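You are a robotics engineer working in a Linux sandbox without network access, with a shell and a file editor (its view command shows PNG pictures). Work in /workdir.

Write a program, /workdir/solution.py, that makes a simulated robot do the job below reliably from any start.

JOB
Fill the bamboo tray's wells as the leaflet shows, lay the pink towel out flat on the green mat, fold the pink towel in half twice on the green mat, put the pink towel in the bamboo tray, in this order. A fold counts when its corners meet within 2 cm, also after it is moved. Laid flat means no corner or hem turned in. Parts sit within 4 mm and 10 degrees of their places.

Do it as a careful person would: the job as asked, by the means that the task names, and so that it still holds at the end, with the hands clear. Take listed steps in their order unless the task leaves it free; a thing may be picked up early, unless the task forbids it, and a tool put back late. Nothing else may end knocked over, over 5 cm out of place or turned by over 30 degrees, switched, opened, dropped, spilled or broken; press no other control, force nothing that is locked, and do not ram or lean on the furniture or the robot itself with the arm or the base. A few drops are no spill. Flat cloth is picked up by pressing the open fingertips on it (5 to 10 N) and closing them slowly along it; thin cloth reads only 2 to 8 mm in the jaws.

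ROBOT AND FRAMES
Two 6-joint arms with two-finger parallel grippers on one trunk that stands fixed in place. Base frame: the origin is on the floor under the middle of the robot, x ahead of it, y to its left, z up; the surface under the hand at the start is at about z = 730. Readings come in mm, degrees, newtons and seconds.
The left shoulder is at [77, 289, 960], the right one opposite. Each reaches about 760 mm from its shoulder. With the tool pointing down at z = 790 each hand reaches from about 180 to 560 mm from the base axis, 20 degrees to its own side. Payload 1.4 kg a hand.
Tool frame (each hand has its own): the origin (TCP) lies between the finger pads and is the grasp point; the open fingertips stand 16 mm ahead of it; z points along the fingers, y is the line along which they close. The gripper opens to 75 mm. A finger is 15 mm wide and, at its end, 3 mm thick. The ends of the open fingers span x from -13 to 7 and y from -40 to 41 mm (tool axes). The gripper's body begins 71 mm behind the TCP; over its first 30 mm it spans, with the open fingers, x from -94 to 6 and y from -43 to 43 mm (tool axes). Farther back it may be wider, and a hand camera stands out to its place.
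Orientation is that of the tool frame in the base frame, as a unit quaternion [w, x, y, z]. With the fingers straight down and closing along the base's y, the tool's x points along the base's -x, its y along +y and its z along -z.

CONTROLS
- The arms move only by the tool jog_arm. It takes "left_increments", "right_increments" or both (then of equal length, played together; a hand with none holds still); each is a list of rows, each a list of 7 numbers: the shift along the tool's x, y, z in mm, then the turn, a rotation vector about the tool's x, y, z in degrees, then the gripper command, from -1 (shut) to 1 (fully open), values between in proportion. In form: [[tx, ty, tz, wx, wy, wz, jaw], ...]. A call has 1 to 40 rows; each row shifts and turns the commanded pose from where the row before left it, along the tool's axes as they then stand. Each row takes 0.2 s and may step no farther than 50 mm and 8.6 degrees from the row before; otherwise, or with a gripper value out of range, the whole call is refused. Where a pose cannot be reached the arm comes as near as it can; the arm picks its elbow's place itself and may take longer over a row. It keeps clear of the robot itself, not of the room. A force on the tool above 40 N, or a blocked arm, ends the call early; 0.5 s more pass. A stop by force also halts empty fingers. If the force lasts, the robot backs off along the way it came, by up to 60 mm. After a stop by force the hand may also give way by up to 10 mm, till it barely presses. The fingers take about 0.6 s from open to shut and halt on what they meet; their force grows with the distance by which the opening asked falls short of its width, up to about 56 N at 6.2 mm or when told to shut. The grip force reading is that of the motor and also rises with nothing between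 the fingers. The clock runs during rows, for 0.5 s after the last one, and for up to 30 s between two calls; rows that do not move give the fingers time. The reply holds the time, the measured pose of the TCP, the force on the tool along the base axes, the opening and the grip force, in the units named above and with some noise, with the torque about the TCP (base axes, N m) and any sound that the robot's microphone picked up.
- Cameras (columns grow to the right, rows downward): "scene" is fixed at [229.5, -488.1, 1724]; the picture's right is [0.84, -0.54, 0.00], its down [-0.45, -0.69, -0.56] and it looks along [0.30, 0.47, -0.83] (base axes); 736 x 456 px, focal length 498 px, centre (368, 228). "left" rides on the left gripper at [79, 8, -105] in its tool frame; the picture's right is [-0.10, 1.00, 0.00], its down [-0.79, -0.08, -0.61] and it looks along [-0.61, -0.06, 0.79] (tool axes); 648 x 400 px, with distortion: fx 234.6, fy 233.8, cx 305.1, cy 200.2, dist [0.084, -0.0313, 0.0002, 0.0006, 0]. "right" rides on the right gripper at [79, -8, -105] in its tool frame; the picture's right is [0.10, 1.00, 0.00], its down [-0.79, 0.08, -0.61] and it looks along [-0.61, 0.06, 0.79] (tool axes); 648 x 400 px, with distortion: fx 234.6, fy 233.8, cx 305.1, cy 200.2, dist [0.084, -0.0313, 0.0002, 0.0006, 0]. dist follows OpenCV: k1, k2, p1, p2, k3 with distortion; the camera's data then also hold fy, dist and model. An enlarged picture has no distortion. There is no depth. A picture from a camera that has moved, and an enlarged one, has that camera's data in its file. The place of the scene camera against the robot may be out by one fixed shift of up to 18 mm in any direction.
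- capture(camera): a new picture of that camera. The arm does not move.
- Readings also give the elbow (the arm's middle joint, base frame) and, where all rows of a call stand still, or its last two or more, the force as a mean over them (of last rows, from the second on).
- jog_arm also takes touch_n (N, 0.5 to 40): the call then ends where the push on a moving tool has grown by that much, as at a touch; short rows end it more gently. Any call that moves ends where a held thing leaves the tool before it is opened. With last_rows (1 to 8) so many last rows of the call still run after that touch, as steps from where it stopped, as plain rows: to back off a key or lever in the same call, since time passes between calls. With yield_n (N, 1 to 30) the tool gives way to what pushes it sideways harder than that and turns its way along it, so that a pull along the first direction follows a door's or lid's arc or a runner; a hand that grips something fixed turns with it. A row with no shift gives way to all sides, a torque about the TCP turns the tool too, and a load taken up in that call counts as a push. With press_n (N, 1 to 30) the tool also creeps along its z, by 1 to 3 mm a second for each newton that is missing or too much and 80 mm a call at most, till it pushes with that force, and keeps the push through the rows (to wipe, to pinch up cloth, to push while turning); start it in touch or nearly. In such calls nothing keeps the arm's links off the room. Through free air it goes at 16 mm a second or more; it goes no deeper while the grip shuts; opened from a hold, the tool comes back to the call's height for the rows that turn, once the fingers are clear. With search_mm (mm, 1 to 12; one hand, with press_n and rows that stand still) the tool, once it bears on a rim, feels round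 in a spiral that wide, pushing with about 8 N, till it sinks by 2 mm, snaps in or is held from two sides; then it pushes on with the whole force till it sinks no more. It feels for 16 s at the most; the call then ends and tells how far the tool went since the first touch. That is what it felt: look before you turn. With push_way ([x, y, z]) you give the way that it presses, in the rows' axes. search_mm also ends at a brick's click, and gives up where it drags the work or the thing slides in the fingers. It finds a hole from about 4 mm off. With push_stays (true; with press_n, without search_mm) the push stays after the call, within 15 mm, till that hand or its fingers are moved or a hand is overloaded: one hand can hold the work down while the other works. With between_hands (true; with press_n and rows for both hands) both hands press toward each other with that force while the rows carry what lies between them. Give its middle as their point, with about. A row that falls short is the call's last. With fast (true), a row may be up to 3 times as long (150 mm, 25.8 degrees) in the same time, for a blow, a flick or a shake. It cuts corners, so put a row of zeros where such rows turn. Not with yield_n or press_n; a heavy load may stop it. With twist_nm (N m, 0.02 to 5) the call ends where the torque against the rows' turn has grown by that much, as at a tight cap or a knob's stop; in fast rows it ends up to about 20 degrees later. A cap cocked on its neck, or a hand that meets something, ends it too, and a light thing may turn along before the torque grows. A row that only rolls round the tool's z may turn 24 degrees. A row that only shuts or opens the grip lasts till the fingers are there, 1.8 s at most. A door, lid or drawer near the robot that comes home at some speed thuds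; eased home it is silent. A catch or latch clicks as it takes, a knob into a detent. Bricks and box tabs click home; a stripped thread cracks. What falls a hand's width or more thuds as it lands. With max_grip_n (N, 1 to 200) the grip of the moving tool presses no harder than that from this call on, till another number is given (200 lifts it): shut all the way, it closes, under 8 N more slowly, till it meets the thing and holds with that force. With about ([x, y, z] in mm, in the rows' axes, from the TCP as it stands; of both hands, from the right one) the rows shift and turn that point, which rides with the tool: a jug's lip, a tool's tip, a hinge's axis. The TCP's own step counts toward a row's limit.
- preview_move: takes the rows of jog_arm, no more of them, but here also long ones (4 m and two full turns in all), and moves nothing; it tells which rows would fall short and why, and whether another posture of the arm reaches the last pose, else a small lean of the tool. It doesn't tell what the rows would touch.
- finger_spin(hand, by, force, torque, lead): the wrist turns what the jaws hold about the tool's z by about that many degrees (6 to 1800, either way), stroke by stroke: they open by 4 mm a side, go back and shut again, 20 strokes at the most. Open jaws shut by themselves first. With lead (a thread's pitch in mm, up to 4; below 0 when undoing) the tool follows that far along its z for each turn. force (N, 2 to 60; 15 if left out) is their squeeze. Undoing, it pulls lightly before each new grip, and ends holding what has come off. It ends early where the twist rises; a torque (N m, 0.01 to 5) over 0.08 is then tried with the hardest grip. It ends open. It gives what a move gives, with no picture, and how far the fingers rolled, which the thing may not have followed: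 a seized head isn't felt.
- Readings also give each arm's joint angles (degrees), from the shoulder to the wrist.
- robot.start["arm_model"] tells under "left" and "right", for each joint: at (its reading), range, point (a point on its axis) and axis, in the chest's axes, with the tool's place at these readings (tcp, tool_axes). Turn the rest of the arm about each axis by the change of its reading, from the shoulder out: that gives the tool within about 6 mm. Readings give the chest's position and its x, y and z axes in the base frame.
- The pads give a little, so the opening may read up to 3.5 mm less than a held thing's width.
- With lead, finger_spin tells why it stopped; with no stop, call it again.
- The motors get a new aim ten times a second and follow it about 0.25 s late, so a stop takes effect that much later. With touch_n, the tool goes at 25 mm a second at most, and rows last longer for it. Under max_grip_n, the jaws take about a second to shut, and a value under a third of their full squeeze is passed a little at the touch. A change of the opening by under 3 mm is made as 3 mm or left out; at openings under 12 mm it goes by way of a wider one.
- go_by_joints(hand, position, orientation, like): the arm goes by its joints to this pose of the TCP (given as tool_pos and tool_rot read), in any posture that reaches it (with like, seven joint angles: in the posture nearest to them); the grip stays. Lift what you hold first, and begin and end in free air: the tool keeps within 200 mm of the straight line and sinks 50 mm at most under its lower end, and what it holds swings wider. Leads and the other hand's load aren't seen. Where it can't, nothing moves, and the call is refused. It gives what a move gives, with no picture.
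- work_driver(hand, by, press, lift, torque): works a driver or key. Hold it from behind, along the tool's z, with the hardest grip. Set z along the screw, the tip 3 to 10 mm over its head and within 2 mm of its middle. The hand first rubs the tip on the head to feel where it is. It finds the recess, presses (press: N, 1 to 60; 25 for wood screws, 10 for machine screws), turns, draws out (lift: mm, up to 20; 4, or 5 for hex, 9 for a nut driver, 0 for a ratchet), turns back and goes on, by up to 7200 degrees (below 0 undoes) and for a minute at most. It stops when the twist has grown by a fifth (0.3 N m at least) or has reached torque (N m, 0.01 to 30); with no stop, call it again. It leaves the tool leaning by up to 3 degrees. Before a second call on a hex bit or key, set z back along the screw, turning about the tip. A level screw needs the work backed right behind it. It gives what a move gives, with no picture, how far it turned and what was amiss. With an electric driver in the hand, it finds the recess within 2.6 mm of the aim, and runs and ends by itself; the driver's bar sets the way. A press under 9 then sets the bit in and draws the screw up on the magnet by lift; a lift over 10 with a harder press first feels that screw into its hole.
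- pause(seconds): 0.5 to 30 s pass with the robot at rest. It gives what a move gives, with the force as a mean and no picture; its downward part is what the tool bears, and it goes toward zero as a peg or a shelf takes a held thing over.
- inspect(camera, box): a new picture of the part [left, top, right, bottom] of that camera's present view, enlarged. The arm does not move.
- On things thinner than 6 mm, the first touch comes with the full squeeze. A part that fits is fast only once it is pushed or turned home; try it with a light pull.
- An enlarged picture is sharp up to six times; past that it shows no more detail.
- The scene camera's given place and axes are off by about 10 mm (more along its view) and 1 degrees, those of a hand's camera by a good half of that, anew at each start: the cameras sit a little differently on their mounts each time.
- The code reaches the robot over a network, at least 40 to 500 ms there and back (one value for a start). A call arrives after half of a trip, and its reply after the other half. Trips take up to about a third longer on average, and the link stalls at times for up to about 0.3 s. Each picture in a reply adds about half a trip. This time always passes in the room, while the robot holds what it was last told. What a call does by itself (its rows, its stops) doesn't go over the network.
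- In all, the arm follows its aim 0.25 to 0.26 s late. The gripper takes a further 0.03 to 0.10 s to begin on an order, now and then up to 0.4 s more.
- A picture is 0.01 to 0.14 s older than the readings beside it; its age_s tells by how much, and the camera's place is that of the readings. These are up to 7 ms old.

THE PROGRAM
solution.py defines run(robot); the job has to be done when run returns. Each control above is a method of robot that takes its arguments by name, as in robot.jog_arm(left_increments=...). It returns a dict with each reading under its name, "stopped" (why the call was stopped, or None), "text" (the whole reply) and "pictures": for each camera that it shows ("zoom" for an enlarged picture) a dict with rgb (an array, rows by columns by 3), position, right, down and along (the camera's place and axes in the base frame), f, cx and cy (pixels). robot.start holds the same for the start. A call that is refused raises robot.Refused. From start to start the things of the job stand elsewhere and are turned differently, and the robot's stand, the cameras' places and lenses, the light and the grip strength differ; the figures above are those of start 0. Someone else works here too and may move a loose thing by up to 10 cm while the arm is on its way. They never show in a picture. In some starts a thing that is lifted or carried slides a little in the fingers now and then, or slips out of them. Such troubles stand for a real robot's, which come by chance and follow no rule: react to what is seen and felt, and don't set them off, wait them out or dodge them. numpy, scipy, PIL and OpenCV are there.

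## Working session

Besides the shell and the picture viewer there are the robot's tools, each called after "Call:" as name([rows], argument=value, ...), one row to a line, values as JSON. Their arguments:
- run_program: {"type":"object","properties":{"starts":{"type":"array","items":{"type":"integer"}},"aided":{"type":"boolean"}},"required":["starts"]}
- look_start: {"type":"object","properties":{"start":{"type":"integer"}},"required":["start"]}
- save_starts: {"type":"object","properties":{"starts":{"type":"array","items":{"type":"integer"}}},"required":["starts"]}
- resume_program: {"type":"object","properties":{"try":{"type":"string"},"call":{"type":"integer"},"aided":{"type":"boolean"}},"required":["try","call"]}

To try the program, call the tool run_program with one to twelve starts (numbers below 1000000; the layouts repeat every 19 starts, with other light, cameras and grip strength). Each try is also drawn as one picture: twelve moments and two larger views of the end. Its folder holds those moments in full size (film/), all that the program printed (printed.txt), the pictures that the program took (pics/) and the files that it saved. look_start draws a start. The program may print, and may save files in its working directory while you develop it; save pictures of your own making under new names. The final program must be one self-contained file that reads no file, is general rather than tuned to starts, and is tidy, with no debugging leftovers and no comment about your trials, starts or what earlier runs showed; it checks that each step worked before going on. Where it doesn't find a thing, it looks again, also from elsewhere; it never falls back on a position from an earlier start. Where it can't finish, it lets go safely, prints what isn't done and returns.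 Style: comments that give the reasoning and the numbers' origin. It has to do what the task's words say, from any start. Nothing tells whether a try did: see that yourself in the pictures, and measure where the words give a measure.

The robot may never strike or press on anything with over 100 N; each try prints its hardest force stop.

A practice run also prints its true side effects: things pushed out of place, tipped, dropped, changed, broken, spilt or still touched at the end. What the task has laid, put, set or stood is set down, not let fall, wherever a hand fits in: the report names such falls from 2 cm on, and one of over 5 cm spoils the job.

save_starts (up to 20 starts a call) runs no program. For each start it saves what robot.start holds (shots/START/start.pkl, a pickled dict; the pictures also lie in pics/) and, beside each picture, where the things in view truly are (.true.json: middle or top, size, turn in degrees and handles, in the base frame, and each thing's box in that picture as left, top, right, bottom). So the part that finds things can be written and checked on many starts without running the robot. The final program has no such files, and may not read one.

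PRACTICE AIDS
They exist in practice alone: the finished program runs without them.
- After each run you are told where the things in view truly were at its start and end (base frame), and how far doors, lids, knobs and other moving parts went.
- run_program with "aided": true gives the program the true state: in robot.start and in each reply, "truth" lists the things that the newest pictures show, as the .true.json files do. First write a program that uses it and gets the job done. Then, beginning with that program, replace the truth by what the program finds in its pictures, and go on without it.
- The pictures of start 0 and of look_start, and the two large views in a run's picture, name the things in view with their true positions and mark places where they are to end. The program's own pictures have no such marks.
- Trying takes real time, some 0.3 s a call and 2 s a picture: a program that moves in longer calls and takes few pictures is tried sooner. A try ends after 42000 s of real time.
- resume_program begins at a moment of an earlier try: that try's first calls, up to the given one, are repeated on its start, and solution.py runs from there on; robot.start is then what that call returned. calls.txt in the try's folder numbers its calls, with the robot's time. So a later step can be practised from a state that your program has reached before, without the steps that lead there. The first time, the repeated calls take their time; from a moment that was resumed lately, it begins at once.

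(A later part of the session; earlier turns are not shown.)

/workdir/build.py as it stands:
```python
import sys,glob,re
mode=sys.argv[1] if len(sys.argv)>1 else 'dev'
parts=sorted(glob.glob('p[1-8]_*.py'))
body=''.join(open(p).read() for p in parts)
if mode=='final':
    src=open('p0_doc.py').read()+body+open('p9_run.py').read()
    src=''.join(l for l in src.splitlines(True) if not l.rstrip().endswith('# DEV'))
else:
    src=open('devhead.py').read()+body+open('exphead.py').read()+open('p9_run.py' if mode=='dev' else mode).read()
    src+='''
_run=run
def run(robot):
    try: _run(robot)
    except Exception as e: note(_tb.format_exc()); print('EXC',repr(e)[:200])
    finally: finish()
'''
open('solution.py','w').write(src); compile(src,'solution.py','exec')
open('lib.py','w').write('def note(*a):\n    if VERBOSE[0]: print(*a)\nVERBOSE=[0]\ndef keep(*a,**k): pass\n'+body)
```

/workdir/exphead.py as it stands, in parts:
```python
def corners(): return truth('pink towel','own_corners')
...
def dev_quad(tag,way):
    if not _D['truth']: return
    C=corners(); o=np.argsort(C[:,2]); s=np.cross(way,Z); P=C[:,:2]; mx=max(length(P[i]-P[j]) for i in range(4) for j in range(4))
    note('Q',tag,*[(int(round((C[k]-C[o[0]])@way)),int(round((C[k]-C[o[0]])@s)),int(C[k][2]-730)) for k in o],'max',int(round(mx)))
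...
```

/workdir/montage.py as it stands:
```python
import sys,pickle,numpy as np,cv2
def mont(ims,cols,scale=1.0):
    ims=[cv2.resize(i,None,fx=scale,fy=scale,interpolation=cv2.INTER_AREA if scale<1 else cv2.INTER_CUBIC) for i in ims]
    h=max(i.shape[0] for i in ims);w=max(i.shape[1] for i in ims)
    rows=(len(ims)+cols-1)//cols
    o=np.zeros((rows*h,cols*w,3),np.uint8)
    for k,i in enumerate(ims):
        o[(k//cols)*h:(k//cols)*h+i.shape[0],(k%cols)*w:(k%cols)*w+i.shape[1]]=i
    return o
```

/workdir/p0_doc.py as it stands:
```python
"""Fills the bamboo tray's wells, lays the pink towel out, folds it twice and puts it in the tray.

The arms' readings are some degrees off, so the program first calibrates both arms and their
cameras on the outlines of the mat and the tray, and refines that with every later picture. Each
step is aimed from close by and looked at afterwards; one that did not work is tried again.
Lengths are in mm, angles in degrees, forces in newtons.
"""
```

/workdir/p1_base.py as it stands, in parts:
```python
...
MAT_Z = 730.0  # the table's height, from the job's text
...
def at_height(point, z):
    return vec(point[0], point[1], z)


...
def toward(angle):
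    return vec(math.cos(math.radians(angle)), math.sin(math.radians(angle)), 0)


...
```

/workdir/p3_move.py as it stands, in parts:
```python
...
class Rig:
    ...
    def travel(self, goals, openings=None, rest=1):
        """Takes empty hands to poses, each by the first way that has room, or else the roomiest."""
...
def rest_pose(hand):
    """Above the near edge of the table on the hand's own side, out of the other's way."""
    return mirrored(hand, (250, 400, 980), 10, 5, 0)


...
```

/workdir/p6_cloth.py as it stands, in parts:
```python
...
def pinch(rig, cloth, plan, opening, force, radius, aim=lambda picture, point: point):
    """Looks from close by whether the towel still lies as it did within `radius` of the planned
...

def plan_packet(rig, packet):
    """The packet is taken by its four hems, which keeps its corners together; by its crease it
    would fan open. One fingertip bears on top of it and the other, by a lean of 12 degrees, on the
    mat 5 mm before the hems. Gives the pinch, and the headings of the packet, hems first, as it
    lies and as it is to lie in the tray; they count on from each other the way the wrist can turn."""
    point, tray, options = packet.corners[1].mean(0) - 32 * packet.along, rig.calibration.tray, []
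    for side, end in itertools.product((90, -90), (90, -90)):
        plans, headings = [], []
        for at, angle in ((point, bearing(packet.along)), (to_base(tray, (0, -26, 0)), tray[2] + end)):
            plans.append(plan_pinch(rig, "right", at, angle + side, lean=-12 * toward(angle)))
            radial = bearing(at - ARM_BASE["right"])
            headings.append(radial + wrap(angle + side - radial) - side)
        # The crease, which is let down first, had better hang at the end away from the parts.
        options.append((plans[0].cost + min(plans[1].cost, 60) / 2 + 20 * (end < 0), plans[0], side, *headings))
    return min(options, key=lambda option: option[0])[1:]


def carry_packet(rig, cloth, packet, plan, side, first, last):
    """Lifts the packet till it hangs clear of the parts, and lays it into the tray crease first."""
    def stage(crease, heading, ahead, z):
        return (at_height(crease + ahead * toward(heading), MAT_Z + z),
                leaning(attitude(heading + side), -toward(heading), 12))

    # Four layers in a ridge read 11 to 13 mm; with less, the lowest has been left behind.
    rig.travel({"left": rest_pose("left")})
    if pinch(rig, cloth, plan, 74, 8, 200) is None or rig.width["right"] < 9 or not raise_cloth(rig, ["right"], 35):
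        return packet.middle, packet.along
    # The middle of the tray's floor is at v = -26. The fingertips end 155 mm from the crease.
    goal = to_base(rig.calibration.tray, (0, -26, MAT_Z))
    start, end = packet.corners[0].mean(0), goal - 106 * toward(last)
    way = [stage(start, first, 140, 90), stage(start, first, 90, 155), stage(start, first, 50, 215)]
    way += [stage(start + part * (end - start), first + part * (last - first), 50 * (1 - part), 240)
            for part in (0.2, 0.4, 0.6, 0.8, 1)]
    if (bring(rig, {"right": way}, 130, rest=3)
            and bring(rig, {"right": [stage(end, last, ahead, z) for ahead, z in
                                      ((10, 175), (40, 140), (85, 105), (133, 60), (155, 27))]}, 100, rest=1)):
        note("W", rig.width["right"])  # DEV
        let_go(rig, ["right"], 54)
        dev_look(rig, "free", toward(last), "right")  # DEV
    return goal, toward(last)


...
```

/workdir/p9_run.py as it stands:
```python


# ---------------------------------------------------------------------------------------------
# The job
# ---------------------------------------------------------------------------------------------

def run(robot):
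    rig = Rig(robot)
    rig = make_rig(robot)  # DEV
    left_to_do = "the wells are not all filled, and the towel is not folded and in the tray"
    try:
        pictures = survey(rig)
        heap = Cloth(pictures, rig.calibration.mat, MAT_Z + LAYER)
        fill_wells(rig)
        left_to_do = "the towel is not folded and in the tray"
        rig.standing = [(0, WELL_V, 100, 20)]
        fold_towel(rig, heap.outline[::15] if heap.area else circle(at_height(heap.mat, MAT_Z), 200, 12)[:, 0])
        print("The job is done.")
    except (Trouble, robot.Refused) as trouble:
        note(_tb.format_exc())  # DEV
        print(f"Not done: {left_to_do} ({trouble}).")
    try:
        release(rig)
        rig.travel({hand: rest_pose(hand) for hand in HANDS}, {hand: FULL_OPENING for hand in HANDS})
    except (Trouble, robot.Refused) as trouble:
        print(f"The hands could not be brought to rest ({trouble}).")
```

```bash
cd /workdir && ./last 3 'VAR|Q |ST |MID|shut|Error' 220
```

```text
== 090_start7
#0 0s VAR {'pics': True}
#284 0s Q first (0, 0, 3) (0, -11, 7) (27, 0, 16) (12, 2, 21) max 29
#293 494s Q slid (0, 0, 3) (0, -11, 7) (26, -1, 15) (9, 1, 21) max 28
#304 516s PINCH right shut [12.   4.2 11.5] w 11.7  c3[-49.  33.  16.] c1[-47.  42.  26.]
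#308 529s ST hang w 9.0 z 238 (47, -23, -23) (35, -56, -6) (41, -48, 4) (14, -54, 48)
#311 533s ST lay2 w 9.0 z 104 (48, -20, -25) (41, -53, -4) (45, -44, 5) (20, -52, 48)
#314 536s ST lay3 w 9.0 z 59 (43, -27, -31) (43, -51, -7) (46, -44, 4) (21, -51, 48)
#317 538s ST lay4 w 9.0 z 27 (44, -38, -18) (43, -48, -9) (47, -42, 5) (21, -49, 52)
#322 550s ST free w 54.2 z 161 (40, -59, -153) (42, -66, -149) (64, -59, -146) (52, -61, -138)
#323 550s Q free (0, 0, 8) (2, -8, 12) (25, 0, 15) (12, -2, 23) max 25
#323 550s MID [-10.7 -22.1 748. ]
== 091_start7
#0 0s VAR {'side': 47}
#284 0s Q first (0, 0, 3) (0, -11, 7) (27, 0, 16) (12, 2, 21) max 29
#293 494s Q slid (0, 0, 3) (1, -11, 7) (26, -1, 15) (10, 0, 21) max 27
#303 515s PINCH right shut [13.2 15.8 11.1] w 12.5  c3[ 37. -12.  10.] c1[ 37. -20.  13.]
#307 527s ST hang w 10.9 z 243 (16, -37, -1) (9, -48, 8) (21, -38, 5) (9, -28, 52)
#309 531s ST lay2 w 10.9 z 105 (16, -37, -1) (9, -48, 7) (21, -39, 4) (12, -29, 52)
#311 533s ST lay3 w 10.9 z 61 (16, -37, -2) (9, -48, 7) (22, -39, 4) (13, -29, 51)
#313 535s ST lay4 w 10.9 z 26 (16, -37, -2) (10, -48, 7) (22, -38, 4) (13, -29, 51)
#317 542s ST free w 54.2 z 158 (34, -38, -149) (30, -49, -144) (59, -41, -145) (45, -33, -133)
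#317 542s Q free (0, 0, 8) (-4, -11, 13) (25, -3, 12) (11, 5, 24) max 30
#317 542s MID [ -7.5 -30.1 748. ]
== 092_start7
#0 0s VAR {'side': 60, 'lay': ((10, 175, 12), (40, 140, 12), (90, 108, 5), (140, 78, -15), (158, 55, -25), (158, 27, -20)), 'stops': (3, 4)}
#284 0s Q first (0, 0, 3) (0, -11, 7) (27, 0, 16) (12, 2, 21) max 29
#293 494s Q slid (0, 0, 3) (0, -11, 7) (26, -1, 15) (9, 1, 21) max 28
#304 516s PINCH right shut [11.8  6.3  9.7] w 12.5  c3[-43.  28.   9.] c1[-40.  35.  16.]
#308 529s ST hang w 9.4 z 239 (39, -22, -2) (27, -55, 3) (31, -43, 8) (-6, -47, 53)
#310 534s ST lay3 w 9.4 z 74 (36, -29, -5) (26, -52, 12) (26, -42, 19) (-33, -45, 47)
#312 536s ST lay4 w 9.4 z 52 (35, -28, -3) (23, -50, 18) (21, -41, 25) (-45, -39, 40)
#314 538s ST lay5 w 9.4 z 29 (34, -28, -5) (26, -49, 19) (22, -39, 25) (-43, -38, 41)
#318 558s ST free w 54.2 z 165 (63, -57, -156) (72, -62, -152) (86, -54, -133) (76, -55, -136)
#318 558s Q free (0, 0, 8) (9, -5, 12) (23, 4, 31) (13, 2, 28) max 23
#318 558s MID [-13.1  -7.  747. ]
```

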